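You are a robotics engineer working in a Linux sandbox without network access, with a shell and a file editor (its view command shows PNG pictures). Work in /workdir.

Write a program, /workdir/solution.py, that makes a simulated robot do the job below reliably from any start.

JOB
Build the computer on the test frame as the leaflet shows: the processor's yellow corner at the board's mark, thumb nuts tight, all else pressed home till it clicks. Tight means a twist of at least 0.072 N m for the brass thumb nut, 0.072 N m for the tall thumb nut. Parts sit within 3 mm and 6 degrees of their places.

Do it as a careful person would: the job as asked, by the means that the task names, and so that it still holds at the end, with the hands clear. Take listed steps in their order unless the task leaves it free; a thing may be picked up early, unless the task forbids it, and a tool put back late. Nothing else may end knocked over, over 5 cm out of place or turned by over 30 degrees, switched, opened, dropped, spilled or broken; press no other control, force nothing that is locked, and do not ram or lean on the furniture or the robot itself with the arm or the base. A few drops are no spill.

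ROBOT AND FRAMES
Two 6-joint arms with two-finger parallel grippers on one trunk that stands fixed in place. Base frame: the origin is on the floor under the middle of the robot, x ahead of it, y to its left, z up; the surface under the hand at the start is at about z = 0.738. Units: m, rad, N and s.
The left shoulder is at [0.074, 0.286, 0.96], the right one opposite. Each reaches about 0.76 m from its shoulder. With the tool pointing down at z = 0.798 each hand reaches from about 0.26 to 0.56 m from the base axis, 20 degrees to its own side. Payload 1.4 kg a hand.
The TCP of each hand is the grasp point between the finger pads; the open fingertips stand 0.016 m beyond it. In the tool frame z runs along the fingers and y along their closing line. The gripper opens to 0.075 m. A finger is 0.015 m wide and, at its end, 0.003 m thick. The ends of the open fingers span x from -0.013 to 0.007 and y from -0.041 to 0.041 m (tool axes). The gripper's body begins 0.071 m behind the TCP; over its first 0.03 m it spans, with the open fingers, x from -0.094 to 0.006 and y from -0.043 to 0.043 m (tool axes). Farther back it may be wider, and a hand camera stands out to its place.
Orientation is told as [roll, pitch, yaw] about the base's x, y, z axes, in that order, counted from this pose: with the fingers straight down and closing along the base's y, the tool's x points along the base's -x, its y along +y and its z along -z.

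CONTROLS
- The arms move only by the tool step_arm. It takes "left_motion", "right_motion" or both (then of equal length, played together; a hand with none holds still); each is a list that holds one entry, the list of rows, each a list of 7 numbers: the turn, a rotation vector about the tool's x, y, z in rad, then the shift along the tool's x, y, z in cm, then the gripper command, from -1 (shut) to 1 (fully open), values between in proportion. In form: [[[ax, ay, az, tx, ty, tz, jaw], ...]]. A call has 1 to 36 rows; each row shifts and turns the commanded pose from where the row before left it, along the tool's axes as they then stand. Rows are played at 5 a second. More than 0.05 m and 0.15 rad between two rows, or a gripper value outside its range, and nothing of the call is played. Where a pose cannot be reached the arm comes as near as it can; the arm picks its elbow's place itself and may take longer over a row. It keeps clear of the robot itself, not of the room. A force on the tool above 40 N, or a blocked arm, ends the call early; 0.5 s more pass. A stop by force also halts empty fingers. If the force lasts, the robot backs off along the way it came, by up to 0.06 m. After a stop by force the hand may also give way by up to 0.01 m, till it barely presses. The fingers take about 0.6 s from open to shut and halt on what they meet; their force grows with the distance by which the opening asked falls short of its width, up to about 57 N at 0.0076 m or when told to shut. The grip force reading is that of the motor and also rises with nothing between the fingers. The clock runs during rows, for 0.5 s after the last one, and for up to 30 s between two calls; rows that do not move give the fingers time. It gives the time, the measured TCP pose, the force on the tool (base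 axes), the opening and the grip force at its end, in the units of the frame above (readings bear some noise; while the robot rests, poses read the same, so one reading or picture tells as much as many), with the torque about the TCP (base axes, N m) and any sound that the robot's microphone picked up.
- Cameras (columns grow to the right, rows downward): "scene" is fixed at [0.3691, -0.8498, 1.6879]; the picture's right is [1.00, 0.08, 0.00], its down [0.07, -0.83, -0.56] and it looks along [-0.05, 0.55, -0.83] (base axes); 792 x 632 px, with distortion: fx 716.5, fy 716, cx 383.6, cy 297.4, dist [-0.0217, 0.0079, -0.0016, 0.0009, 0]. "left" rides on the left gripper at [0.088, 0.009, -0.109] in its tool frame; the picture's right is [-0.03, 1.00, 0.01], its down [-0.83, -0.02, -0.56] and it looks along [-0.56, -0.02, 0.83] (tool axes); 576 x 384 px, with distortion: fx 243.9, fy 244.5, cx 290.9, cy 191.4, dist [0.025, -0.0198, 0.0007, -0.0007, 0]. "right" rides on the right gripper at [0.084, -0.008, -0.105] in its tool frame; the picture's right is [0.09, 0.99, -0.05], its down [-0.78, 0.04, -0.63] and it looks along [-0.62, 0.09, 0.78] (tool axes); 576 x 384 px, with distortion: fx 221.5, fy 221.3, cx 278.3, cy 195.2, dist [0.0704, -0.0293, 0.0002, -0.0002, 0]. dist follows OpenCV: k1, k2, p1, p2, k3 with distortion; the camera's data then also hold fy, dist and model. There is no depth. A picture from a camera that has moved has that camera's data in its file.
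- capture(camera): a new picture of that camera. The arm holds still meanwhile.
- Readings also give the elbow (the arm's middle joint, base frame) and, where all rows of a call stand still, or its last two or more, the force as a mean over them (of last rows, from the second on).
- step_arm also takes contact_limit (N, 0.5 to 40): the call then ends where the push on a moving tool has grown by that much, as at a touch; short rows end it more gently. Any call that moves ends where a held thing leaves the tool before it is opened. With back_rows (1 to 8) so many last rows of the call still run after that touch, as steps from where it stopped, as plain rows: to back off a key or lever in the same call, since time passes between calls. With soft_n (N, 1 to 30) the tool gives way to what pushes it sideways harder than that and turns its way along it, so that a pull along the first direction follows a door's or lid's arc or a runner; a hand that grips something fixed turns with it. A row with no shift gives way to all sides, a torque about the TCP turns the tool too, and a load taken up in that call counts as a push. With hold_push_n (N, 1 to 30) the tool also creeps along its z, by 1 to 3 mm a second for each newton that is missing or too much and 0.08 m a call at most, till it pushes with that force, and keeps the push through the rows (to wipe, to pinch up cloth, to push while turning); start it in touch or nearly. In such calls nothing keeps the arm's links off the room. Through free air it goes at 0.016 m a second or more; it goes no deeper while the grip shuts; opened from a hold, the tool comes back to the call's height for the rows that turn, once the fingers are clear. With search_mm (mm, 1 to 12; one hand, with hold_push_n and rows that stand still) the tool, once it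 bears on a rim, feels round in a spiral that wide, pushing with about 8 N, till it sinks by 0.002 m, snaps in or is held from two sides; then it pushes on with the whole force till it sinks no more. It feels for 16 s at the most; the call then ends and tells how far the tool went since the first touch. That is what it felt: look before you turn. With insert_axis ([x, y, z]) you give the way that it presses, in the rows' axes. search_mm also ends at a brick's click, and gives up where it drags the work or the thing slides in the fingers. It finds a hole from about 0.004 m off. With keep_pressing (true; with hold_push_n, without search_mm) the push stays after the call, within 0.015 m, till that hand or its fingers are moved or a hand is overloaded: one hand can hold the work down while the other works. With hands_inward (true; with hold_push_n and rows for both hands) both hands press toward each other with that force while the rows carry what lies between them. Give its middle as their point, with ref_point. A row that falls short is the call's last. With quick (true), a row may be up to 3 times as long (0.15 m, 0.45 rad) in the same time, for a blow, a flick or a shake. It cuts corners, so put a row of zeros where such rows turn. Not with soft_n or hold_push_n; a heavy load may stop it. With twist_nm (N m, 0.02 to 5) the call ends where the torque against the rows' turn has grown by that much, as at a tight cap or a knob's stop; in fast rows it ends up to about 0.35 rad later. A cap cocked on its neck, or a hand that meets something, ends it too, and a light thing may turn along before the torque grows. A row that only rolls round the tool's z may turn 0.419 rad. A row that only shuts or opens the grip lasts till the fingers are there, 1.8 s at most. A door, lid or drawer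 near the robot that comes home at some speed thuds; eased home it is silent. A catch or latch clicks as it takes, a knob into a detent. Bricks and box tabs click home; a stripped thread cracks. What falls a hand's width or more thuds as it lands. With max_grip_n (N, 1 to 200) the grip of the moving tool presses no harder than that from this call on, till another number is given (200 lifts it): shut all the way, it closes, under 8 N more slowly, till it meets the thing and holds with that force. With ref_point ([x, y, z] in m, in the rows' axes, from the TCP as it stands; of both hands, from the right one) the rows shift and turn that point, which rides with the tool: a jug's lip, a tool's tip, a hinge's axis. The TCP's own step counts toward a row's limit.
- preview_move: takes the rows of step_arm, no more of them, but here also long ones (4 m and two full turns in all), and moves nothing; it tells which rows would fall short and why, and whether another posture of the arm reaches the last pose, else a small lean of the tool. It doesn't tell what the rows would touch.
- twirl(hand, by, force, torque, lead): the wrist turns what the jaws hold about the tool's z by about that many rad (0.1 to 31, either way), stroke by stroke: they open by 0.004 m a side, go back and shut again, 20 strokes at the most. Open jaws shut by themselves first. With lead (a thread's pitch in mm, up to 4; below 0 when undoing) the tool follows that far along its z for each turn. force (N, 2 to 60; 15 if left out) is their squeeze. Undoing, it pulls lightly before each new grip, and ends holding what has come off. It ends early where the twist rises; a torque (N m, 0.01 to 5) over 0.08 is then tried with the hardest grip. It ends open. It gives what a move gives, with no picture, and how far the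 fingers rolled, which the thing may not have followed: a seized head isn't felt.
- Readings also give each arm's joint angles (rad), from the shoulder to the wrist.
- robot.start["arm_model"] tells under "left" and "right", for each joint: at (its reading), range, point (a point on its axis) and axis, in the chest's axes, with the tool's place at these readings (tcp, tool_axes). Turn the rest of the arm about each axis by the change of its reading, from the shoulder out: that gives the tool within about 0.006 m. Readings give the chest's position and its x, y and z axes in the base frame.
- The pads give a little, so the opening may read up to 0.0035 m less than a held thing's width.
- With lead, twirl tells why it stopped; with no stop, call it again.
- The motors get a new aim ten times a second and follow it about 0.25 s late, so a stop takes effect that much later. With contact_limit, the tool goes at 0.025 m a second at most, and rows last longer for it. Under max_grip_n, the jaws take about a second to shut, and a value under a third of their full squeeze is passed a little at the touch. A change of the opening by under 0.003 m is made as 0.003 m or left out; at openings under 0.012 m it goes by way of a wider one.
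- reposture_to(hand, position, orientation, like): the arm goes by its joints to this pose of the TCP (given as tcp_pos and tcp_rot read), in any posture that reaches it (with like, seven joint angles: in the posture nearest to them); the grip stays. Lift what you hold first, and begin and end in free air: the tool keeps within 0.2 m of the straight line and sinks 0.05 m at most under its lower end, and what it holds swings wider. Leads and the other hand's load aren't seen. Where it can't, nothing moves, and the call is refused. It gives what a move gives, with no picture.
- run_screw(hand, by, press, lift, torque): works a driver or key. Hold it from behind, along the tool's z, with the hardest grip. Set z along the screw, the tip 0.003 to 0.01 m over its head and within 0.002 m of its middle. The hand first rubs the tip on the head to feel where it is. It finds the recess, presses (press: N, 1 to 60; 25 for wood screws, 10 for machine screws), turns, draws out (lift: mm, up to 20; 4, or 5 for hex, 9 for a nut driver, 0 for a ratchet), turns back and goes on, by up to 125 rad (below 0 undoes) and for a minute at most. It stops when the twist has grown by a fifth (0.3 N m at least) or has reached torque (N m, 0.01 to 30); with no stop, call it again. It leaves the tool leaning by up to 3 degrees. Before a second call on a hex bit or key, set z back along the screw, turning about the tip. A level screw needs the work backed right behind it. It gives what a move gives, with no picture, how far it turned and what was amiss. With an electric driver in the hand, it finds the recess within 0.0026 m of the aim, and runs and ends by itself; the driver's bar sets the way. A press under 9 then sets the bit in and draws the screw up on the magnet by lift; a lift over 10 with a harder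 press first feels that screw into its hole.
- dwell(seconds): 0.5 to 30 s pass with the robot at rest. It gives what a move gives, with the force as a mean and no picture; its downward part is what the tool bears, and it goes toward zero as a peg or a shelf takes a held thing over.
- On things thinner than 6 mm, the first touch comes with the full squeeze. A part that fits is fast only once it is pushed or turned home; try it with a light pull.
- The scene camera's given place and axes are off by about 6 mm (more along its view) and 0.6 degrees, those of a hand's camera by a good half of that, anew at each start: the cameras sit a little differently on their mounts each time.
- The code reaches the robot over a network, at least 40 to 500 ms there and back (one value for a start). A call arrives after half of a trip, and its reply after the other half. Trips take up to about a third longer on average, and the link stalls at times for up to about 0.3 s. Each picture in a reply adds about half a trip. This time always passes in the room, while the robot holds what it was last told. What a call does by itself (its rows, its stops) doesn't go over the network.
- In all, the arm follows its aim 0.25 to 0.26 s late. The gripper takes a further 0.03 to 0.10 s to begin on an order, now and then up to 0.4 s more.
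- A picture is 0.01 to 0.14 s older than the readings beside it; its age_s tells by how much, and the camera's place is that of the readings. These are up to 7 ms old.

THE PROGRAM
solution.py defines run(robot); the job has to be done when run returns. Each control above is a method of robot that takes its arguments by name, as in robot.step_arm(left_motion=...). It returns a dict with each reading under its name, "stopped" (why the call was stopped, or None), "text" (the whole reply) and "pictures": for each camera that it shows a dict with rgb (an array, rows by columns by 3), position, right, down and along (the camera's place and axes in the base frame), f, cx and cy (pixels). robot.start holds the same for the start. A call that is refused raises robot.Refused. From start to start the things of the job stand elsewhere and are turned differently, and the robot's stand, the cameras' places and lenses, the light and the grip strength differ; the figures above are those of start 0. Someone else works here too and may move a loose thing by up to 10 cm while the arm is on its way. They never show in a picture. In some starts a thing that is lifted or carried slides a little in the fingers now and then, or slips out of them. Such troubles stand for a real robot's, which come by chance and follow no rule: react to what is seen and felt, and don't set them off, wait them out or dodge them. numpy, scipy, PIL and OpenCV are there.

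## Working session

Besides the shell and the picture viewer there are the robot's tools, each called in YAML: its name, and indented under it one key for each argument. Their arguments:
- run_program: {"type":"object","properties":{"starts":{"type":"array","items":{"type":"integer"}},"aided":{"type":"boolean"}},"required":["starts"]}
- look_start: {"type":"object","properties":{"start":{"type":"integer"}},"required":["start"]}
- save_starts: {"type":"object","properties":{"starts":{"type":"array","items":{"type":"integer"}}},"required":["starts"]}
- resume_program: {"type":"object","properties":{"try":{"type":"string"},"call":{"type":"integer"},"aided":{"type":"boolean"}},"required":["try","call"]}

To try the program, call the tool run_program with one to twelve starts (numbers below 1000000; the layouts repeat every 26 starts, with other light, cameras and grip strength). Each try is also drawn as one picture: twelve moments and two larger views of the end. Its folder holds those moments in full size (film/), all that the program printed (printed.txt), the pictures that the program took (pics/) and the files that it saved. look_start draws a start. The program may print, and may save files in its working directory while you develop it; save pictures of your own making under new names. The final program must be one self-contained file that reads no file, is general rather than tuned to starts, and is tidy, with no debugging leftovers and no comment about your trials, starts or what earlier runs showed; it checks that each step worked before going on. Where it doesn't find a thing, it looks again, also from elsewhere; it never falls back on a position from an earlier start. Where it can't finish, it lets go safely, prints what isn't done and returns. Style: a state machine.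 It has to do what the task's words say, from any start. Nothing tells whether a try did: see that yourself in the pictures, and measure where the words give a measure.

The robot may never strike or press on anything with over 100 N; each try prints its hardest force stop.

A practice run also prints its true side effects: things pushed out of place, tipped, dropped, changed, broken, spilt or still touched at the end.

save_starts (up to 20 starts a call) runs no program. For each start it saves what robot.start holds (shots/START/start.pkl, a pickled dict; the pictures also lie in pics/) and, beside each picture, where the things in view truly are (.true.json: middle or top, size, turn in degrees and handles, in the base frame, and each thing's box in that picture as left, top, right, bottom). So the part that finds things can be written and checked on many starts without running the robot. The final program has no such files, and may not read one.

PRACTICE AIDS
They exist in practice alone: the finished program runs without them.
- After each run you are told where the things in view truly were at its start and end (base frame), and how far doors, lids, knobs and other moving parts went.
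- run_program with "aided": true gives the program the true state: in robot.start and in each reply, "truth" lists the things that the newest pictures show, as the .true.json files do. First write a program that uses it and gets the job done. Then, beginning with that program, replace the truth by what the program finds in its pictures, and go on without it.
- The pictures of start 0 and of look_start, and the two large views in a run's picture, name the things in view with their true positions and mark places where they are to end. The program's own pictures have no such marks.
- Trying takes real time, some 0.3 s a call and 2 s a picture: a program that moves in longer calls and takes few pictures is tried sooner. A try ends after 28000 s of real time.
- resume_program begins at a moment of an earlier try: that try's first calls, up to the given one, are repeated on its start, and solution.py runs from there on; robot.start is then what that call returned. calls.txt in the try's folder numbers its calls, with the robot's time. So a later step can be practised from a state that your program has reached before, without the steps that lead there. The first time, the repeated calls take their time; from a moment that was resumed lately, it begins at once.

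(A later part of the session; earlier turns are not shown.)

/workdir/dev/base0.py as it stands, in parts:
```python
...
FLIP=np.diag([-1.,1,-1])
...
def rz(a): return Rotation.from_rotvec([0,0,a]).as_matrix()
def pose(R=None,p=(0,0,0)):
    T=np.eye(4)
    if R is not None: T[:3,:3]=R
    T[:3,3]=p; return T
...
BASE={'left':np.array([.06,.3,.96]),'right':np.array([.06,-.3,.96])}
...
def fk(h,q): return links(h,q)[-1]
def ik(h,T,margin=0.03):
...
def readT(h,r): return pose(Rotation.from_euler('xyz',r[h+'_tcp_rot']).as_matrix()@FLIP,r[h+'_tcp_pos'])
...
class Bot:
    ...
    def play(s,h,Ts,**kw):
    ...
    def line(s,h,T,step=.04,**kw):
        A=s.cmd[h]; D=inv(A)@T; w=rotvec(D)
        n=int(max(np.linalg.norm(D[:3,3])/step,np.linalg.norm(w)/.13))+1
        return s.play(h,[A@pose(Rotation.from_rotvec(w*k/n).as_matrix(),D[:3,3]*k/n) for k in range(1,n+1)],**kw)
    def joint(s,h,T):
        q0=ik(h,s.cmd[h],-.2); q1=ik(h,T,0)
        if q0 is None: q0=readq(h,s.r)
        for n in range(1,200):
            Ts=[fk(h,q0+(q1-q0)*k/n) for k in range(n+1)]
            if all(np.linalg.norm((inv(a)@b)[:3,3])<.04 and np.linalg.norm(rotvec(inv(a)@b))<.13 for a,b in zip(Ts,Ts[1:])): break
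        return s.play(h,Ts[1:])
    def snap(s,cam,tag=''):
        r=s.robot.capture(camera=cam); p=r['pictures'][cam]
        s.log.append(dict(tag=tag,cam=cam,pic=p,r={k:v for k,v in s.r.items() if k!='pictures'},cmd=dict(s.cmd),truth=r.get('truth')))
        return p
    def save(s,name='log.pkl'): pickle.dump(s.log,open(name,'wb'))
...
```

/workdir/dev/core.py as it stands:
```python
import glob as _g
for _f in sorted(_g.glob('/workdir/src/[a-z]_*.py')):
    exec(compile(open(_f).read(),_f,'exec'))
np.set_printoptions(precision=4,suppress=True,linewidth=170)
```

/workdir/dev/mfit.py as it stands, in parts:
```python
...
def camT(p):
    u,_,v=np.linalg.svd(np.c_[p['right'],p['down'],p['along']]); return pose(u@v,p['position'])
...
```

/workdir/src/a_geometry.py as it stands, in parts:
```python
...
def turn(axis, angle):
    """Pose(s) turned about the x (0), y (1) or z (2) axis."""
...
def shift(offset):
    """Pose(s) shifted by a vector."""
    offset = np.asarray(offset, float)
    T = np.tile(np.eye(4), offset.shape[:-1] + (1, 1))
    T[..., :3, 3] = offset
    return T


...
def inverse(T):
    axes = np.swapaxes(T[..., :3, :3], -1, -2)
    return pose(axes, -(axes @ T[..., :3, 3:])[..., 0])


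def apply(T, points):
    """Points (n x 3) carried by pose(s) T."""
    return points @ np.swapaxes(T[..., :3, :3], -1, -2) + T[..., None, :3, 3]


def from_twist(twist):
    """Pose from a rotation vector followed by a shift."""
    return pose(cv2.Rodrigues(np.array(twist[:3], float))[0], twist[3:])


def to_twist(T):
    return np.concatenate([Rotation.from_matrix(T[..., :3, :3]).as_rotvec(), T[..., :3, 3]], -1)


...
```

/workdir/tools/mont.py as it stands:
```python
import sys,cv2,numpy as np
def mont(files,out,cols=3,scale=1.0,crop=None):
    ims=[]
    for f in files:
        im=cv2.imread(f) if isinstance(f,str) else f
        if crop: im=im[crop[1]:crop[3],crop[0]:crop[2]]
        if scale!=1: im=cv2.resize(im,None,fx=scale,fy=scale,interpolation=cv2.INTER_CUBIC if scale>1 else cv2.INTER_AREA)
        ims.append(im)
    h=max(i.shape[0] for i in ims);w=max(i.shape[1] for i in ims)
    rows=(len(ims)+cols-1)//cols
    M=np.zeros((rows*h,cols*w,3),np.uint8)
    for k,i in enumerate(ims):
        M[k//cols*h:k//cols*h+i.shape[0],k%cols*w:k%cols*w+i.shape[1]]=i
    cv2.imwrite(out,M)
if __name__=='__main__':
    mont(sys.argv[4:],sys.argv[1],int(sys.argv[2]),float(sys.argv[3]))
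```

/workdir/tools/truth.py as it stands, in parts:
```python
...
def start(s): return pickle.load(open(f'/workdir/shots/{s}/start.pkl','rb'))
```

```bash
cd /workdir && cat > /tmp/cal2.py <<'E'
import os; os.environ['OMP_NUM_THREADS']='1';os.environ['OPENBLAS_NUM_THREADS']='1'
import sys; sys.path[:0]=['/workdir/dev']
from mfit import *
import base0
from scipy.optimize import least_squares
OFF=[(0,0,0),(.02,0,0),(0,0,.264),(.245,0,.06),(0,0,-.074),(0,0,0)]; AX=[2,1,1,1,0,2]
def chain(q,dl=np.zeros((6,3)),dr=np.zeros((6,3))):
    T=shift(base0.BASE['left']); out=[]
    for k in range(6):
        T=T@shift(np.array(OFF[k])+dl[k])@from_twist(np.r_[dr[k],0,0,0])@turn(AX[k],q[...,k]); out.append(T)
    out.append(T@pose(base0.FLIP,(-.044,0,-.1663))); return out
MASS=[(1,1.47,(0,0,.13)),(2,.98,(.12,0,.055)),(3,.47,(0,0,-.05)),(4,.4,(0,0,0)),(5,.75,(0,0,-.07))]
def grav(q):
    L=chain(q); tau=np.zeros(q.shape)
    for j in range(6):
        for k,m,c in MASS:
            if k>=j: tau[:,j]+=(np.cross(apply(L[k],np.array([c]))[:,0]-L[j][:,:3,3],[0,0,-9.81*m])*L[j][:,:3,AX[j]]).sum(1)
    return tau
def fit(s,terms,show=False):
    W,sc,O=pickle.load(open(f'data/cal{s}.pkl','rb'))
    q=np.array([base0.ik('left',o['Tr'],-1) if 0 else o['q'] for o in O]); T=np.array([o['T'] for o in O]); M=inverse(O[0]['Tr'])@O[0]['C']; tau=grav(q)
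    qc=np.array([base0.ik('left',o['cmd'],-1) for o in O]); 
    Lh=np.array([np.linalg.cholesky(o['H']).T for o in O])
    sizes=dict(W=6,M=6,sc=1,off=6,k=6,bl=6,gain=6,dl=18,dr=18,s1=6,c1=6,s2=6,c2=6,fr=6); pri=dict(W=.1,M=.1,sc=.003,off=.1,k=.1,bl=.1,gain=.1,dl=.01,dr=.02,s1=.03,c1=.03,s2=.03,c2=.03,fr=1)
    terms=['W','M','sc']+terms
    def un(x):
        p={k:np.zeros(n) for k,n in sizes.items()}; i=0
        for k in terms: p[k]=x[i:i+sizes[k]]; i+=sizes[k]
        return p
    def res(x,raw=False):
        p=un(x); qq=q+p['off']+p['k']*tau+p['bl']*np.tanh(tau/.05)+p['gain']*q+p['s1']*np.sin(q)+p['c1']*np.cos(q)+p['s2']*np.sin(2*q)+p['c2']*np.cos(2*q)+p['fr']*(qc-q)
        C=chain(qq,p['dl'].reshape(6,3),p['dr'].reshape(6,3))[-1]@M@from_twist(p['M'])
        G=inverse(C)@W@from_twist(p['W']); G[:,:3,3]/=sc+p['sc'][0]
        e=to_twist(inverse(T)@G)
        if raw: return e, to_twist(M@G@inverse(T)@inverse(M))
        return np.r_[(Lh@e[...,None]).ravel(),np.concatenate([p[k]/pri[k] for k in terms])]
    r=least_squares(res,np.zeros(sum(sizes[k] for k in terms)),x_scale=.01); e,et=res(r.x,True)
    print(s,terms[3:],'chi',np.sqrt(np.mean(r.fun**2)).round(2),'rot deg',(e[:,:3].std(0)/DEG).round(2),'mm',(e[:,3:].std(0)/MM).round(2))
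    if show:
        for k in terms: print('   ',k,(un(r.x)[k]*1000).round(1))
    return e,et,q,tau,O
if __name__=='__main__':
  for s in (23,0,6):
    for terms in ([],['off'],['off','k'],['off','k','bl'],['off','k','bl','gain'],['off','k','bl','fr'],['off','k','bl','dl','dr'],['off','k','bl','s1','c1'],['off','k','bl','gain','s1','c1','s2','c2','dl','dr','fr']):
        fit(s,terms,terms in (['off','k','bl'],['off','k','bl','gain']))
E
time python3 /tmp/cal2.py
```

```text
23 [] chi 44.52 rot deg [1.22 0.64 0.57] mm [3.34 2.2  4.25]
23 ['off'] chi 19.06 rot deg [0.31 0.27 0.21] mm [1.09 1.53 1.05]
23 ['off', 'k'] chi 17.96 rot deg [0.29 0.31 0.2 ] mm [0.85 1.58 1.1 ]
23 ['off', 'k', 'bl'] chi 17.4 rot deg [0.34 0.29 0.19] mm [0.8  1.56 1.1 ]
    W [  5.   32.9  -0.  -12.9   4.5 -14.5]
    M [-10.1 -12.2  25.8   1.4  -0.5   6.9]
    sc [-4.7]
    off [ -2.4  28.5  -9.3  43.7   9.1 -28.2]
    k [ 0.  -0.6 -0.8  5.7 11.   0. ]
    bl [ 0.  28.5 -9.3  2.6 -1.2  0. ]
23 ['off', 'k', 'bl', 'gain'] chi 16.58 rot deg [0.23 0.16 0.21] mm [0.88 1.54 1.13]
    W [ 3.5 -2.4  0.  -6.4  4.3 -2.1]
    M [ -9.7 -12.4  25.2   1.4  -1.2   4.8]
    sc [8.3]
    off [ -2.2   8.1 -10.5  55.1   8.4 -28.6]
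    k [ -0.   -2.8   1.5  11.6 -17.4   0. ]
    bl [ -0.    8.1 -10.5   2.6  -0.5  -0. ]
    gain [ 1.2 42.2 22.4 22.5 -3.  -0.1]
23 ['off', 'k', 'bl', 'fr'] chi 14.44 rot deg [0.37 0.37 0.21] mm [0.73 1.15 0.97]
23 ['off', 'k', 'bl', 'dl', 'dr'] chi 14.79 rot deg [0.38 0.55 0.22] mm [0.96 1.42 1.14]
23 ['off', 'k', 'bl', 's1', 'c1'] chi 15.96 rot deg [0.26 0.21 0.2 ] mm [0.93 1.57 1.37]
23 ['off', 'k', 'bl', 'gain', 's1', 'c1', 's2', 'c2', 'dl', 'dr', 'fr'] chi 8.75 rot deg [0.39 0.29 0.23] mm [0.67 0.79 0.9 ]
0 [] chi 57.41 rot deg [1.29 1.03 0.66] mm [5.09 3.42 6.65]
0 ['off'] chi 12.59 rot deg [0.37 0.44 0.21] mm [0.85 1.17 0.88]
0 ['off', 'k'] chi 12.11 rot deg [0.41 0.43 0.22] mm [0.72 1.19 0.81]
0 ['off', 'k', 'bl'] chi 11.91 rot deg [0.38 0.4  0.21] mm [0.7  1.19 0.74]
    W [  4.4 -14.4  -3.4  16.6  -0.9  -0.1]
    M [  0.6  -0.2 -15.6   2.9   0.6   4.3]
    sc [-7.]
    off [  6.5  -8.7   5.9  41.6 -20.3  12.6]
    k [ 0.   1.1  0.1  3.4 -3.2 -0. ]
    bl [-0.   0.7  5.9  0.9  1.3  0. ]
0 ['off', 'k', 'bl', 'gain'] chi 11.78 rot deg [0.4  0.43 0.21] mm [0.7  1.19 0.75]
    W [  4.4 -16.1  -3.2  17.7  -1.6   1.7]
    M [  0.8   0.1 -15.8   2.9   1.2   4.1]
    sc [-9.2]
    off [  6.7   0.8   4.2  40.4 -20.3  13.2]
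    k [ 0.  -1.5  1.8  0.7 18.2 -0. ]
    bl [ 0.  -0.4  4.2  0.9  1.3 -0. ]
    gain [ 0.8 20.6 -2.9 -3.4 10.9 -1.1]
0 ['off', 'k', 'bl', 'fr'] chi 7.5 rot deg [0.39 0.38 0.12] mm [0.68 0.7  0.62]
0 ['off', 'k', 'bl', 'dl', 'dr'] chi 11.27 rot deg [0.36 0.42 0.24] mm [0.73 1.18 0.75]
0 ['off', 'k', 'bl', 's1', 'c1'] chi 11.24 rot deg [0.42 0.42 0.23] mm [0.67 1.14 0.76]
0 ['off', 'k', 'bl', 'gain', 's1', 'c1', 's2', 'c2', 'dl', 'dr', 'fr'] chi 6.19 rot deg [0.35 0.42 0.18] mm [0.56 0.67 0.67]
6 [] chi 28.95 rot deg [0.53 0.35 0.37] mm [1.96 2.07 3.02]
6 ['off'] chi 13.31 rot deg [0.49 0.3  0.19] mm [1.17 0.79 0.77]
6 ['off', 'k'] chi 13.03 rot deg [0.51 0.27 0.19] mm [1.17 0.75 0.73]
6 ['off', 'k', 'bl'] chi 12.85 rot deg [0.5  0.28 0.19] mm [1.15 0.77 0.74]
    W [ 1.3 -3.4  8.7  0.3 -4.4 -0.5]
    M [ -6.7 -10.2   7.9   3.3  -7.7  -0.3]
    sc [-4.2]
    off [ -8.6  -4.    3.6   6.9  20.  -13.2]
    k [-0.   0.5  0.4  1.4 -1.7  0. ]
    bl [ 0.  -4.   3.6  0.9  0.7  0. ]
6 ['off', 'k', 'bl', 'gain'] chi 12.29 rot deg [0.46 0.33 0.2 ] mm [1.17 0.8  0.7 ]
    W [19.8  3.   8.8 -1.2 -0.5  1.7]
    M [-8.5 -9.8  7.5  3.1 -8.7 -1.2]
    sc [2.6]
    off [ -9.   -7.    8.6   3.6  19.9 -13.2]
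    k [ -0.   -1.2  -0.3  13.6 -55.1   0. ]
    bl [ 0.  -7.   8.6  0.5  1.6 -0. ]
    gain [ -3.4  19.1   7.5  16.2 -20.4   0.4]
6 ['off', 'k', 'bl', 'fr'] chi 8.61 rot deg [0.49 0.29 0.11] mm [0.73 0.54 0.62]
6 ['off', 'k', 'bl', 'dl', 'dr'] chi 11.81 rot deg [0.46 0.37 0.22] mm [1.16 0.78 0.79]
6 ['off', 'k', 'bl', 's1', 'c1'] chi 12.05 rot deg [0.46 0.33 0.19] mm [1.17 0.78 0.75]
6 ['off', 'k', 'bl', 'gain', 's1', 'c1', 's2', 'c2', 'dl', 'dr', 'fr'] chi 6.33 rot deg [0.56 0.31 0.18] mm [0.69 0.5  0.6 ]
real	0m4.942s
user	0m4.822s
sys	0m0.096s
```

```bash
cd /workdir && cat > /tmp/cal3.py <<'E'
exec(open('/tmp/cal2.py').read().split("if __name__")[0])
for s in (23,0,6):
    W,sc,O=pickle.load(open(f'data/cal{s}.pkl','rb'))
    M=inverse(O[0]['Tr'])@O[0]['C']
    fit(s,['off','k','fr'],True)
    for i in range(len(O)-1):
        if O[i]['tag']=='b' and O[i+1]['tag']=='b':
            a,b=O[i],O[i+1]
            qa,qb=[base0.ik('left',o['Tr'],-1) for o in (a,b)]
            Ta,Tb=a['T'].copy(),b['T'].copy(); Ta[:3,3]*=sc; Tb[:3,3]*=sc
            Tt=a['C']@Ta@inverse(Tb)@inverse(M)
            qt=base0.ik('left',Tt,-1)
            print('read',((qb-qa)*1000).round(0),' true-read',((qt-qb)*1000).round(1),'tau',grav(qa[None])[0,3:5].round(2), ((a['q']-qa)*1000).round(0))
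E
time python3 /tmp/cal3.py
```

```text
23 ['off', 'k', 'fr'] chi 15.09 rot deg [0.32 0.36 0.19] mm [0.8  1.17 0.98]
    W [  5.4  34.5  -2.8 -13.1   5.6 -14.5]
    M [ -9.4 -13.6  27.5   1.4  -0.7   7. ]
    sc [-0.8]
    off [ -0.6  47.1 -11.7  47.1   9.6 -30.3]
    k [ 0.   0.  -2.4 14.3  9.7  0. ]
    fr [-248.3  -57.4    5.1 -101.3 -315.7   60. ]
read [ -8. -37.  -7. -21. -17. -19.]  true-read [-5.9 -2.9 -3.7  4.5  4.   1.9] tau [0.29 0.25] [-0. -1.  1. -2.  0. -0.]
read [ -6. -33. -11.  -6. -11. -12.]  true-read [-3.8 -5.6  6.5 -4.5 -0.2 -3.3] tau [-0.04 -0.14] [ 1.  1. -2.  1. -0.  1.]
read [ -4. -21. -19. -15. -19. -14.]  true-read [-3.7 -4.8  4.7 -7.  -1.3 -1.6] tau [0.64 0.16] [-0.  1. -1. -1. -0. -1.]
read [ -5. -36.  14. -20. -19. -21.]  true-read [-6.2  0.8 -5.   1.3 -0.1  2.5] tau [-0.07  0.25] [-1. -1.  2. -2. -1.  1.]
read [ -9. -24. -13. -19.  -9. -18.]  true-read [-1.2 -6.   4.8 -7.8 -3.9  0.5] tau [0.98 0.07] [-1. -1.  2. -2.  1.  1.]
read [ -6. -35. -11. -12. -20. -23.]  true-read [-5.2  2.7 -9.2  7.1  0.3 -2.4] tau [-0.19  0.25] [ 0.  0. -2.  0.  0. -1.]
read [ -7. -35. -10. -19. -19. -13.]  true-read [-6.6  2.9 -9.1  4.6  1.6 -0.4] tau [0.24 0.26] [ 0. -0.  2. -2. -0.  0.]
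read [ -5. -43.  -6. -20. -16. -18.]  true-read [-6.2 -0.5 -4.9  2.6  2.6  0. ] tau [ 0.3  -0.07] [ 0.  4. -5.  1.  0. -1.]
read [  2. -17. -18. -17. -20. -22.]  true-read [-1.1 -6.9  3.3 -3.7 -4.8 -1.7] tau [1.22 0.02] [ 1. -0. -1.  0. -0.  1.]
read [ -8. -24.  -9.  -3. -19. -15.]  true-read [-4.4 -4.5 -2.9 -0.4 -1.3 -4.6] tau [ 0.08 -0.34] [-1.  0.  2. -2.  2. -0.]
read [ -7. -27. -23. -10. -13. -16.]  true-read [-4.  -4.6  0.2 -0.2  3.8 -2.2] tau [ 0.88 -0.2 ] [ 1.  2. -1.  2.  0.  1.]
read [ -7. -33. -10.  -8. -19. -10.]  true-read [ -5.8 -10.6  14.2  -6.1   1.9   1.2] tau [-0.15 -0.37] [ 1. -1.  2. -2. -1.  0.]
read [ -8. -36. -10. -13. -18. -17.]  true-read [-7.2 -7.   8.6 -3.5  6.   2.4] tau [-0.11 -0.34] [ 0. -2.  2. -1.  1. -1.]
0 ['off', 'k', 'fr'] chi 7.97 rot deg [0.44 0.42 0.13] mm [0.73 0.71 0.69]
    W [ 9.5 -6.4 -5.1 14.9 -0.6  3.7]
    M [ -0.   -0.5 -14.    2.5   0.9   2.2]
    sc [-0.]
    off [  7.9 -20.1  13.4  40.6 -19.7  11.1]
    k [-0.   1.1  0.4  1.8 -8.2 -0. ]
    fr [-570.9  -93.4   11.1  -98.7  -70.  -202.5]
read [ -6. -29. -16. -15. -21. -22.]  true-read [-7.7 -2.4 -0.3  0.6  0.9  0.4] tau [-0.18  0.12] [-0.  1. -0.  0. -0.  0.]
read [-10. -25. -12.  -9. -12. -15.]  true-read [-6.  -2.9  2.2 -2.1  0.6 -2.9] tau [-0.19 -0.13] [-1.  0. -1. -0. -1.  0.]
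read [ -6. -18. -14. -19. -19. -16.]  true-read [-4.2 -4.8 -4.4 11.7 -9.8 -2.1] tau [0.83 0.01] [-1. -1.  1. -2.  2.  1.]
read [-11. -29. -13. -19.  -8. -11.]  true-read [-5.3 -3.7 -0.4  6.9 -6.1 -5.3] tau [0.27 0.23] [-0. -1.  2. -2. -0.  1.]
read [ -8. -35. -14. -12. -10. -15.]  true-read [ -4.9 -14.3  18.1 -10.7  -9.2  -4.8] tau [-0.06 -0.  ] [-1.  1. -1.  1. -1. -1.]
read [-16.  -7. -23.  -9. -15.  -8.]  true-read [-6.3 -5.6  2.   2.4 -3.5 -3. ] tau [ 0.54 -0.21] [-1.  1.  1.  0.  1.  0.]
read [ -3.  -6. -16. -14. -24. -19.]  true-read [ 0.2 11.1 -8.4  4.5 -5.4 -6.1] tau [0.85 0.17] [ 1. -0.  1.  0. -0.  1.]
read [ -7. -33.  -7. -17. -10. -13.]  true-read [-7.1 -3.2  2.8 -2.5 -1.6 -2.4] tau [-0.05 -0.  ] [ 0.  1. -2.  1.  1. -0.]
read [-11. -30. -15. -15. -16. -18.]  true-read [ -8.9   3.5 -11.1  13.2  -1.3  -2.5] tau [-0.18  0.27] [ 0.  2. -2.  2. -0. -0.]
read [ -8. -15. -21. -12. -20. -14.]  true-read [ -2.2 -12.7   9.7  -5.5  -9.8  -6.1] tau [ 0.46 -0.2 ] [ 0. -0. -0.  1.  0. -0.]
read [ -8. -30. -11. -20. -15. -15.]  true-read [-4.9  2.3 -4.8 -0.6 -0.8 -5.4] tau [ 0.42 -0.33] [ 0.  0. -1. -1.  1. -0.]
read [-10. -14. -15. -24. -14. -13.]  true-read [-8.   1.3 -1.8  0.2  1.9 -0.9] tau [0.79 0.07] [-1.  0.  1. -1.  2.  3.]
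read [-10. -28. -20. -12. -19. -14.]  true-read [-10.7   9.  -16.9  11.2   2.    2.5] tau [-0.48  0.3 ] [ 1.  0.  1. -2. -2.  1.]
6 ['off', 'k', 'fr'] chi 8.98 rot deg [0.5  0.27 0.12] mm [0.74 0.54 0.6 ]
    W [-4.2 -2.5  6.5 -0.1 -5.6 -2.4]
    M [ -6.4 -11.2   9.6   3.2  -7.1  -1.2]
    sc [-1.1]
    off [ -7.7  -3.3   2.1   7.7  21.4 -15. ]
    k [ 0.   0.6  1.1  3.   4.9 -0. ]
    fr [-639.8  -64.7   -1.9  -44.5 -137.7  -53.5]
read [ -9. -28. -14. -15. -12.  -8.]  true-read [-3.7 -1.5 -4.9  1.9 -2.3 -0.5] tau [-0.05 -0.14] [ 0.  0.  0. -1. -0. -2.]
read [-10. -36.   1. -26. -11. -11.]  true-read [ -2.6   3.  -15.5  16.9  -4.5  -2.2] tau [-0.08  0.13] [ 0.  0.  1. -1.  1.  1.]
read [ -7. -27. -12. -14. -15. -12.]  true-read [-4.8  0.6 -9.7 11.1 -1.3 -1.4] tau [0.02 0.13] [-1. -2.  0.  0.  0.  1.]
read [ -8. -38.  -9. -19. -12. -14.]  true-read [ -5.9   1.5 -11.1  10.6   2.5   2. ] tau [0.18 0.11] [-2. -1.  1. -0.  1.  1.]
read [ -7. -22. -15. -22. -16. -14.]  true-read [-4.9 -6.5  6.3 -3.  -2.6  1.8] tau [ 0.75 -0.11] [-1.  1. -1. -1.  1.  1.]
read [ -9. -19. -14. -17. -19. -12.]  true-read [ 18.1  22.5 -13.2   4.9 -21.4 -24.8] tau [0.19 0.24] [ 0.  1. -2.  2. -1. -1.]
read [ -7. -25. -16. -11. -16. -11.]  true-read [ -8.8 -12.4  14.7 -11.7   1.9  -1.4] tau [-0.12 -0.36] [ 0. -0. -1.  1.  1.  1.]
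read [ -5. -25. -13. -19. -18. -11.]  true-read [-7.3 -3.9 -2.3  2.3 -0.9  0.3] tau [ 0.51 -0.18] [ 0.  0.  2. -2. -0. -0.]
read [ -8. -24. -14. -19. -10. -11.]  true-read [-12.   -2.1  -3.6   4.    3.2   5.5] tau [0.33 0.05] [-1. -1.  3. -1.  0. -0.]
read [ -2. -18. -10. -19. -18. -17.]  true-read [-9.  -2.6  0.7  5.2  1.2  6.1] tau [ 0.43 -0.24] [ 0. -1. -1.  1.  0. -0.]
read [-10. -33. -13. -14. -12.  -9.]  true-read [-6.7 -2.8 -2.2 -0.4  1.8 -0.9] tau [ 0.32 -0.23] [-0.  1. -1.  1.  1.  1.]
read [ -6. -38. -13. -17. -16. -16.]  true-read [ -2.    4.  -13.2   6.9  -1.8  -0.6] tau [-0.08  0.13] [ 1.  0. -0.  1. -0. -1.]
read [ -3. -31. -13. -18. -18. -19.]  true-read [-10.3 -23.5  33.7 -22.3   4.7   6.3] tau [ 0.31 -0.06] [-1. -0.  1. -1. -1.  1.]
real	0m0.814s
user	0m0.764s
sys	0m0.048s
```

```bash
cd /workdir && cat runs/009_start0/pics/008_left.json; cat > /tmp/cal4.py <<'E'
exec(open('/tmp/cal2.py').read().split("def fit")[0])
from scipy.optimize import minimize
def fit(s,terms,show=False):
    W,sc,O=pickle.load(open(f'data/cal{s}.pkl','rb'))
    st=pickle.load(open(f'shots/{s}/start.pkl','rb')); M=inverse(base0.readT('left',st))@camT(st['pictures']['left'])
    q=np.array([base0.ik('left',o['C']@inverse(M),-1) for o in O]); T=np.array([o['T'] for o in O]); tau=grav(q)
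    q2=np.array([base0.ik('left',o['Tr'],-1) for o in O]); q3=np.array([o['q'] for o in O])
    if not terms: print('cam vs tcp',((q-q2).std(0)*1e3).round(2),'cam vs joints',((q-q3).std(0)*1e3).round(2),((q-q3).mean(0)*1e3).round(2),'tcp vs joints',((q2-q3).std(0)*1e3).round(2))
    if 'q3' in terms: q=q3; terms=[t for t in terms if t!='q3']; print('q3',end=' ')
    qc=np.array([base0.ik('left',o['cmd'],-1) for o in O]); 
    Ci=np.array([np.linalg.inv(o['H']) for o in O])
    sizes=dict(W=6,M=6,sc=1,off=6,k=6,bl=6,gain=6,dl=18,dr=18,s1=6,c1=6,s2=6,c2=6,fr=6); pri=dict(W=np.r_[.003,.003,.01,.01,.01,.003],M=np.r_[[.02]*3,[.005]*3],sc=.003,off=.04,k=.02,bl=.01,gain=.03,dl=.002,dr=.01,s1=.02,c1=.02,s2=.02,c2=.02,fr=.01)
    terms=['W','M','sc']+terms
    def un(x):
        p={k:np.zeros(n) for k,n in sizes.items()}; i=0
        for k in terms: p[k]=x[i:i+sizes[k]]; i+=sizes[k]
        return p
    def err(x,dq=0):
        p=un(x); qq=q+dq+p['off']+p['k']*tau+p['bl']*np.tanh(tau/.05)+p['gain']*q+p['s1']*np.sin(q)+p['c1']*np.cos(q)+p['s2']*np.sin(2*q)+p['c2']*np.cos(2*q)+p['fr']*np.tanh((qc-q)/.001)
        C=chain(qq,p['dl'].reshape(6,3),p['dr'].reshape(6,3))[-1]@M@from_twist(p['M'])
        G=inverse(C)@W@from_twist(p['W']); G[:,:3,3]/=sc+p['sc'][0]
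        return to_twist(inverse(T)@G)
    n=sum(sizes[k] for k in terms); x=np.zeros(n); ps=np.concatenate([np.broadcast_to(pri[k],sizes[k]) for k in terms]); th=np.log(np.r_[2,[.002]*6])
    for it in range(3):
        e=err(x); J=np.stack([(err(x+1e-5*d)-e)/1e-5 for d in np.eye(n)],-1); Jq=np.stack([(err(x,1e-5*d)-e)/1e-5 for d in np.eye(6)],-1)
        def nll(th,ret=False):
            a=np.exp(th); S=Ci*a[0]**2+(Jq*a[1:]**2)@Jq.transpose(0,2,1); Wt=np.linalg.inv(S); r=e-J@x
            H=np.einsum('nia,nij,njb->ab',J,Wt,J,optimize=True)+np.diag(ps**-2.); g=np.einsum('nia,nij,nj->a',J,Wt,r,optimize=True); xx=-np.linalg.solve(H,g)
            if ret: return xx,np.sqrt(np.diag(np.linalg.inv(H)))
            return .5*(np.einsum('ni,nij,nj',r,Wt,r)+g@xx+np.linalg.slogdet(S)[1].sum()+np.linalg.slogdet(H)[1]+2*np.log(ps).sum())
        r=minimize(nll,th,method='L-BFGS-B',bounds=[(-10,3)]*7); th=r.x; x,sd=nll(th,True)
    e=err(x)
    print(s,terms[3:],'nll',round(r.fun,1),'alpha',np.exp(th[0]).round(2),'sq',(np.exp(th[1:])*1e3).round(1),'rot deg',(e[:,:3].std(0)/DEG).round(2),'mm',(e[:,3:].std(0)/MM).round(2))
    if show:
        for k in terms: print('   ',k,(un(x)[k]*1000).round(1),(un(sd)[k]*1000).round(1))
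for s in (23,0,6):
    B=['off','k','fr']
    for terms in ([],['off'],['off','k'],B,B+['q3'],B+['bl'],B+['gain'],B+['dl'],B+['dr'],B+['s1','c1'],B+['s2','c2']):
        fit(s,terms,0)
E
time python3 /tmp/cal4.py
```

```text
{"position": [0.4367, 0.2159, 1.0356], "right": [-0.9795, 0.1997, -0.0235], "down": [0.1807, 0.9252, 0.3336], "along": [0.0884, 0.3225, -0.9425], "f": 243.9, "cx": 290.9, "cy": 191.4, "fy": 244.5, "dist": [0.025, -0.0198, 0.0007, -0.0007, 0], "model": "radial", "age_s": 0.044}cam vs tcp [1.02 1.96 3.21 2.75 2.43 1.16] cam vs joints [1.04 1.62 2.63 2.34 2.38 1.03] [ 0.37  1.   -0.45  0.07 -1.4  -0.27] tcp vs joints [0.66 1.12 1.72 1.51 0.92 0.93]
23 [] nll -2331.3 alpha 1.53 sq [ 3.2  2.6  0.1 43.2  6.9  1.3] rot deg [1.09 0.39 0.23] mm [2.85 6.   4.84]
23 ['off'] nll -2644.8 alpha 1.41 sq [3.2 1.5 1.3 2.5 0.  1.4] rot deg [0.19 0.17 0.19] mm [1.11 1.6  0.72]
23 ['off', 'k'] nll -2677.9 alpha 1.44 sq [3.3 1.2 1.4 1.3 0.1 0.9] rot deg [0.2  0.18 0.19] mm [0.78 1.61 0.71]
23 ['off', 'k', 'fr'] nll -2718.6 alpha 1.44 sq [2.2 0.5 1.8 1.1 0.1 0.4] rot deg [0.2  0.16 0.12] mm [0.77 1.07 0.57]
q3 23 ['off', 'k', 'fr'] nll -2682.8 alpha 1.46 sq [2.4 0.5 2.2 0.8 0.8 0.7] rot deg [0.2  0.16 0.14] mm [0.87 1.15 0.7 ]
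23 ['off', 'k', 'fr', 'bl'] nll -2719.7 alpha 1.44 sq [2.2 0.7 1.5 1.  0.1 0.2] rot deg [0.2  0.15 0.12] mm [0.68 1.06 0.56]
23 ['off', 'k', 'fr', 'gain'] nll -2711.7 alpha 1.37 sq [2.2 0.6 1.5 1.1 0.  0.6] rot deg [0.2  0.15 0.13] mm [0.69 1.07 0.51]
23 ['off', 'k', 'fr', 'dl'] nll -2716.0 alpha 1.36 sq [2.2 0.6 1.7 1.  0.3 0.6] rot deg [0.19 0.16 0.12] mm [0.72 1.07 0.58]
23 ['off', 'k', 'fr', 'dr'] nll -2731.3 alpha 1.36 sq [2.  0.6 1.8 1.1 0.1 0.3] rot deg [0.18 0.15 0.12] mm [0.75 0.97 0.58]
23 ['off', 'k', 'fr', 's1', 'c1'] nll -2724.4 alpha 1.41 sq [2.2 1.  0.1 1.1 0.1 0.4] rot deg [0.19 0.14 0.13] mm [0.52 1.05 0.48]
23 ['off', 'k', 'fr', 's2', 'c2'] nll -2720.8 alpha 1.37 sq [2.2 1.  0.1 1.1 0.  0.6] rot deg [0.19 0.14 0.13] mm [0.53 1.04 0.45]
cam vs tcp [0.95 1.28 1.74 2.43 2.23 1.21] cam vs joints [0.84 1.13 1.37 2.33 2.26 0.93] [ 0.15  0.43 -1.17  1.69 -0.07  1.04] tcp vs joints [0.73 0.9  1.24 1.21 0.88 0.98]
0 [] nll -2146.4 alpha 1.98 sq [ 3.7  8.7 44.5  2.7  2.8  4.7] rot deg [1.16 0.42 0.33] mm [3.09 8.31 6.37]
0 ['off'] nll -2568.4 alpha 1.84 sq [2.9 1.2 0.  2.5 1.2 0.2] rot deg [0.38 0.35 0.19] mm [0.9  1.18 0.67]
0 ['off', 'k'] nll -2601.1 alpha 1.84 sq [2.9 1.2 0.  1.4 1.1 0.1] rot deg [0.39 0.37 0.19] mm [0.59 1.17 0.63]
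0 ['off', 'k', 'fr'] nll -2688.3 alpha 1.85 sq [1.  0.2 0.3 1.1 0.9 0. ] rot deg [0.39 0.37 0.09] mm [0.44 0.55 0.48]
q3 0 ['off', 'k', 'fr'] nll -2634.6 alpha 1.86 sq [1.6 0.5 0.6 1.5 1.  0. ] rot deg [0.38 0.38 0.11] mm [0.63 0.69 0.51]
0 ['off', 'k', 'fr', 'bl'] nll -2700.3 alpha 1.84 sq [1.  0.3 0.  0.9 0.6 0.1] rot deg [0.38 0.36 0.09] mm [0.37 0.53 0.45]
0 ['off', 'k', 'fr', 'gain'] nll -2677.6 alpha 1.82 sq [1.  0.1 0.4 1.  0.9 0. ] rot deg [0.37 0.36 0.1 ] mm [0.42 0.55 0.48]
0 ['off', 'k', 'fr', 'dl'] nll -2687.6 alpha 1.81 sq [1.  0.  0.3 1.  0.9 0. ] rot deg [0.38 0.36 0.1 ] mm [0.42 0.57 0.46]
0 ['off', 'k', 'fr', 'dr'] nll -2691.0 alpha 1.81 sq [0.9 0.1 0.3 1.  1.  0. ] rot deg [0.37 0.37 0.09] mm [0.4  0.56 0.48]
0 ['off', 'k', 'fr', 's1', 'c1'] nll -2688.0 alpha 1.79 sq [1.  0.2 0.1 0.9 0.9 0.1] rot deg [0.37 0.36 0.09] mm [0.36 0.53 0.49]
0 ['off', 'k', 'fr', 's2', 'c2'] nll -2680.6 alpha 1.79 sq [0.9 0.2 0.  1.  0.8 0. ] rot deg [0.37 0.36 0.1 ] mm [0.38 0.49 0.47]
cam vs tcp [0.79 1.08 1.65 1.85 1.13 1.03] cam vs joints [0.83 1.11 1.78 1.81 1.16 0.8 ] [-0.01  0.11  0.37  0.13  0.04 -0.3 ] tcp vs joints [0.65 0.87 1.34 1.25 1.01 1.12]
6 [] nll -2402.7 alpha 2.2 sq [ 2.1  1.6  2.4  0.1 19.6  1. ] rot deg [0.58 0.34 0.33] mm [2.31 1.98 3.12]
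6 ['off'] nll -2669.5 alpha 2.01 sq [2.7 0.8 0.  1.1 0.5 0. ] rot deg [0.49 0.28 0.17] mm [1.21 0.7  0.5 ]
6 ['off', 'k'] nll -2677.4 alpha 1.96 sq [2.8 0.9 0.  0.8 0.5 0. ] rot deg [0.5  0.26 0.17] mm [1.17 0.7  0.44]
6 ['off', 'k', 'fr'] nll -2763.0 alpha 1.94 sq [1.1 0.  0.  0.6 0.8 0.1] rot deg [0.49 0.26 0.1 ] mm [0.54 0.39 0.34]
q3 6 ['off', 'k', 'fr'] nll -2685.4 alpha 1.88 sq [1.2 1.  0.8 0.7 1.1 0.1] rot deg [0.49 0.27 0.12] mm [0.69 0.53 0.59]
6 ['off', 'k', 'fr', 'bl'] nll -2770.2 alpha 1.94 sq [1.  0.  0.  0.5 0.7 0. ] rot deg [0.48 0.27 0.1 ] mm [0.5  0.37 0.34]
6 ['off', 'k', 'fr', 'gain'] nll -2754.0 alpha 1.91 sq [1.1 0.  0.  0.5 0.9 0. ] rot deg [0.47 0.26 0.1 ] mm [0.53 0.4  0.37]
6 ['off', 'k', 'fr', 'dl'] nll -2755.7 alpha 1.94 sq [1.  0.  0.  0.6 0.9 0. ] rot deg [0.48 0.26 0.1 ] mm [0.52 0.38 0.34]
6 ['off', 'k', 'fr', 'dr'] nll -2751.8 alpha 1.95 sq [1.  0.  0.  0.6 0.9 0. ] rot deg [0.49 0.26 0.1 ] mm [0.5  0.39 0.36]
6 ['off', 'k', 'fr', 's1', 'c1'] nll -2747.6 alpha 1.9 sq [1.1 0.  0.  0.6 0.9 0. ] rot deg [0.46 0.27 0.1 ] mm [0.52 0.38 0.35]
6 ['off', 'k', 'fr', 's2', 'c2'] nll -2737.4 alpha 1.91 sq [1.  0.  0.  0.6 0.7 0.1] rot deg [0.47 0.27 0.1 ] mm [0.5  0.37 0.36]
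real	0m9.708s
user	0m9.636s
sys	0m0.060s
```

```bash
cd /workdir && cat > /tmp/cal5.py <<'E'
exec(open('/tmp/cal2.py').read().split("def fit")[0])
for s in (23,0,6):
    W,sc,O=pickle.load(open(f'data/cal{s}.pkl','rb'))
    O=[o for o in O if o['tag']=='b']
    st=pickle.load(open(f'shots/{s}/start.pkl','rb')); M=inverse(base0.readT('left',st))@camT(st['pictures']['left'])
    q1=np.array([base0.ik('left',o['C']@inverse(M),-1) for o in O])
    q=np.array([base0.ik('left',o['Tr'],-1) for o in O]);qc=np.array([base0.ik('left',o['cmd'],-1) for o in O])
    print('cam-tcp',((q1-q)*np.sign(qc-q)*1e3).mean(0).round(2),((q1-q)*np.sign(qc-q)*1e3).std(0).round(2))
    L=chain(q); F=np.array([o['F'] for o in O]); Mo=np.array([o['M'] for o in O])
    tau=np.stack([((np.cross(L[6][:,:3,3]-L[j][:,:3,3],F)+Mo)*L[j][:,:3,AX[j]]).sum(1) for j in range(6)],1); g=grav(q)
    for j in range(6):
        e=(qc-q)[:,j]; A=np.c_[e,g[:,j],np.ones(len(e))]; x=np.linalg.lstsq(A,tau[:,j])[0]
        print(s,j,x.round(3),'res',(tau[:,j]-A@x).std().round(3),' e-',(e[0::2]*1e3).round(0).astype(int),'e+',(e[1::2]*1e3).round(0).astype(int))
    print(g[0::2,1].round(1),g[0::2,2].round(1))
E
time python3 /tmp/cal5.py
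```

```text
cam-tcp [ 0.04  0.02  0.4   0.23  0.   -0.11] [0.75 2.44 4.17 3.49 2.78 1.34]
23 0 [-50.177   0.      0.01 ] res 0.338  e- [-3 -3 -2 -2 -5 -2 -4 -1  1 -4 -3 -2 -4] e+ [ 5  3  2  3  4  4  3  4 -1  4  5  5  5]
23 1 [-35.431  -0.007   0.073] res 0.439  e- [-23 -19 -12 -18 -12 -18 -18 -21 -10 -12 -15 -21 -23] e+ [13 14 10 18 12 17 17 22  7 12 12 12 13]
23 2 [-18.573   0.156  -0.855] res 0.676  e- [ -1 -11 -10  -3  -7 -10  -8  -5  -9  -9 -17   2  -3] e+ [  6   0   8 -17   6   1   2   1   9   1   5  12   6]
23 3 [-9.34   0.298 -0.165] res 0.476  e- [-18   0 -10  -4 -12  -3  -9  -8 -10  -4  -3  -7 -10] e+ [ 3  6  5 17  7  9  9 13  7 -1  7  1  3]
23 4 [-13.606  -0.044  -0.   ] res 0.16  e- [-11  -4 -12 -11  -4 -10  -8  -8 -12  -5  -7 -11  -9] e+ [ 6  7  8  8  4 11 11  8  8 14  6  8 10]
23 5 [-9.357 -0.    -0.007] res 0.085  e- [-10  -7  -8  -8  -7 -15  -5 -10 -13  -7  -9  -9 -10] e+ [ 9  6  7 12 11  8  8  8  9  8  7  1  7]
[10.6 12.7  8.1 12.6  6.6 11.4  9.8 13.1  3.3 10.  10.4 12.1 10.9] [5.2 5.2 5.2 5.2 5.7 5.1 5.4 5.5 6.1 5.  5.4 5.1 5.1]
cam-tcp [ 0.1  -0.05  0.09 -0.05 -0.18 -0.15] [0.84 1.15 1.62 2.84 2.07 1.78]
0 0 [-53.904   0.      0.032] res 0.228  e- [-2 -6 -3 -6 -5 -7  0 -2 -7 -4 -4 -5 -5] e+ [4 3 4 5 3 8 3 5 4 3 4 5 4]
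0 1 [-38.013  -0.034   0.175] res 0.256  e- [-19 -15 -10 -16 -19  -4  -3 -20 -14  -8 -19  -4 -17] e+ [ 9  9  8 13 15  3  4 13 15  7 11 10 11]
0 2 [-47.763   0.064  -0.45 ] res 0.444  e- [ -8  -3  -7 -11  -7 -15  -9  -3 -12 -12  -2 -11  -9] e+ [ 8  9  8  2  7  8  8  4  3  9  9  3 11]
0 3 [-7.87   0.164 -0.129] res 0.31  e- [ -8  -5 -12  -7  -9  -2 -12  -9  -4  -9 -15 -12  -9] e+ [ 7  4  6 11  4  7  2  8 10  4  6 12  3]
0 4 [-20.88    0.166   0.006] res 0.132  e- [-12  -4 -11  -4  -5  -7 -15  -9  -7  -8  -8  -7 -10] e+ [ 9  8  8  3  5  7  8  2 10 12  8  7  9]
0 5 [-5.316 -0.     0.005] res 0.047  e- [-12  -6  -8  -4  -8  -5 -11 -10  -6  -7 -11 -11  -4] e+ [10  9  8  7  8  3  8  4 11  7  4  2 10]
[10.1  9.3  5.3  8.5 10.4  2.8  1.2 10.7  8.9  4.4  8.7  2.5 10.3] [5.  4.6 5.1 5.2 5.2 5.6 5.9 5.  5.  5.6 4.9 5.3 4.7]
cam-tcp [-0.05 -0.26  0.39  0.    0.11 -0.17] [0.45 0.98 1.59 1.54 0.98 0.93]
6 0 [-36.505   0.      0.032] res 0.21  e- [-5 -5 -4 -2 -3 -6 -3 -3 -4 -1 -6 -5 -3] e+ [4 5 3 6 3 4 4 2 5 2 4 1 0]
6 1 [-48.268  -0.003   0.033] res 0.29  e- [-14 -22 -15 -20 -15 -11 -15 -16 -15 -11 -17 -20 -18] e+ [14 14 12 17  7  9 10  9  9  7 15 18 13]
6 2 [-54.186   0.441  -2.377] res 0.522  e- [-15   7  -6  -8  -7 -10 -10  -5  -6  -8  -8  -9 -11] e+ [-1  6  7  2  8  4  6  8  8  2  5  4  2]
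6 3 [-0.168  0.25  -0.079] res 0.306  e- [ -6 -16  -7  -7 -12  -6  -6 -14 -11 -13  -5  -7  -9] e+ [ 9 10  7 12 10 11  5  5  8  6  9 10 10]
6 4 [-10.475   0.028  -0.003] res 0.135  e- [ -6  -8  -9  -7  -8  -9  -7  -8  -6  -8  -5  -5 -10] e+ [ 6  3  7  5  8 10  9 10  4 10  7 11  9]
6 5 [-4.806 -0.     0.01 ] res 0.063  e- [ -6  -4  -4  -7  -5  -8  -7  -6  -9 -11  -4  -5  -9] e+ [ 2  7  8  7  9  4  4  5  2  6  5 11 10]
[10.7 10.5 10.6 10.7  6.3  6.3  9.6  9.6  7.5  5.8 10.7 10.7  9.8] [5.2 4.9 5.1 5.4 5.6 5.3 5.1 5.5 5.6 5.5 5.3 5.2 5.4]
real	0m0.362s
user	0m0.307s
sys	0m0.036s
```

```bash
cd /workdir && cat > solution.py <<'E'
import sys; sys.path[:0]=['/workdir/dev','/workdir/tools']
from base0 import *
def run(robot):
    b=Bot(robot); h='right'; R=[]
    def rec(tag): R.append((tag,b.cmd[h].copy(),{k:v for k,v in b.r.items() if k not in('pictures','truth')}))
    try:
        b.jaw[h]=-1
        T0=pose(rz(-.6)@FLIP,(.42,-.55,.80)); b.joint(h,pose(None,(0,0,.1))@T0); b.line(h,T0); rec('arrive')
        for k in range(4): b.r=robot.dwell(seconds=[.5,.5,2,5][k]); rec('dwell')
        q0=ik(h,T0)
        for a in list(range(0,50,4))+list(range(50,-20,-4))+list(range(-20,1,4)):
            b.play(h,[fk(h,q0+a*1e-3*np.array([1,-1,1,1,1,1]))]); rec('step')
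            if a%3==0: b.snap(h)
        for z in np.arange(.76,.69,-.004):
            b.line(h,pose(T0[:3,:3],(*T0[:2,3],z))); rec('press')
            if b.r['stopped']: break
        for z in np.arange(z,.76,.004):
            b.line(h,pose(T0[:3,:3],(*T0[:2,3],z))); rec('release')
        b.play(h,[pose(None,(0,0,-.004*k))@b.cmd[h] for k in range(1,10)],contact_limit=4); rec('limit'); print(b.r['text'])
        b.r=robot.dwell(seconds=1); rec('dwell')
        b.play(h,[b.cmd[h]]*15,hold_push_n=20); rec('push'); print(b.r['text'])
        b.r=robot.dwell(seconds=1); rec('dwell')
        b.line(h,pose(None,(0,0,.03))@b.cmd[h]); rec('up')
    except Exception as e: print(e)
    pickle.dump(R,open('rec.pkl','wb')); b.save(); print('\n'*2000)
E
```

```text
(no output)
```

run_program:
  starts: [0]
  aided: true

```text
start 0: the program ran to its end; ended at 89 s after 99 calls; force stops 0; side effects: none; picture: runs/010_start0/film.png
truly, at the start (base frame, m): test frame middle [0.433, -0.068, 0.756], turned 169.0 degrees; mainboard middle [0.434, 0.176, 0.753], turned -168.0 degrees; processor middle [0.358, -0.302, 0.751], turned -99.0 degrees; heat sink middle [0.452, -0.297, 0.755], turned -5.0 degrees; brass thumb nut middle [0.326, 0.064, 0.744], turned 63.0 degrees; brass thumb nut middle [0.294, -0.306, 0.744], turned 75.0 degrees; brass thumb nut middle [0.389, 0.335, 0.744], turned -174.0 degrees; brass thumb nut middle [0.474, 0.305, 0.744], turned 100.0 degrees; storage module middle [0.282, -0.41, 0.745], turned -71.0 degrees; tall thumb nut middle [0.32, 0.138, 0.744], turned -120.0 degrees; tall thumb nut middle [0.282, -0.499, 0.744], turned -125.0 degrees; cooling fan middle [0.382, -0.452, 0.745], turned -2.0 degrees; fan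 guard middle [0.316, -0.597, 0.743], turned -63.0 degrees; memory module middle [0.593, -0.36, 0.757], turned 90.0 degrees; memory module middle [0.624, -0.36, 0.757], turned 90.0 degrees; network card middle [0.466, -0.438, 0.743], turned -18.0 degrees
truly, at the end (base frame, m): test frame middle [0.433, -0.068, 0.756], turned 169.0 degrees; mainboard middle [0.434, 0.176, 0.753], turned -168.0 degrees; processor middle [0.358, -0.302, 0.751], turned -99.0 degrees; heat sink middle [0.452, -0.297, 0.755], turned -5.0 degrees; brass thumb nut middle [0.326, 0.064, 0.744], turned 63.0 degrees; brass thumb nut middle [0.294, -0.306, 0.744], turned 75.0 degrees; brass thumb nut middle [0.389, 0.335, 0.744], turned -174.0 degrees; brass thumb nut middle [0.474, 0.305, 0.744], turned 100.0 degrees; storage module middle [0.282, -0.41, 0.745], turned -71.0 degrees; tall thumb nut middle [0.32, 0.138, 0.744], turned -120.0 degrees; tall thumb nut middle [0.282, -0.499, 0.744], turned -125.0 degrees; cooling fan middle [0.382, -0.452, 0.745], turned -2.0 degrees; fan guard middle [0.316, -0.597, 0.743], turned -63.0 degrees; memory module middle [0.593, -0.36, 0.757], turned 90.0 degrees; memory module middle [0.624, -0.36, 0.757], turned 90.0 degrees; network card middle [0.466, -0.438, 0.743], turned -18.0 degrees
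.5553, 0.753]
right_tcp_rot: [-0.007, 0.002, -0.611]
right_force: [-5.9, 4.2, 19.3]
right_mean force: [-5.63, 3.84, 13.49]
right_ft_torque: [-0.05, -0.15, -0.04]
right_opening: 0.0
right_gripper_force: 40.3
right_joint angles: [-0.613, 1.072, 0.0, 1.117, 0.955, 1.578, -0.002]
right_elbow: [0.2661, -0.445, 1.086]
right joints allow a turn about the tool's z of: [2.094, -2.094]
chest position: [-0.0004, 0.0003, 0.9599]
chest axes: [[1.0, 0.0, 0.0003], [0.0, 1.0, -0.0004], [-0.0003, 0.0004, 1.0]]
```

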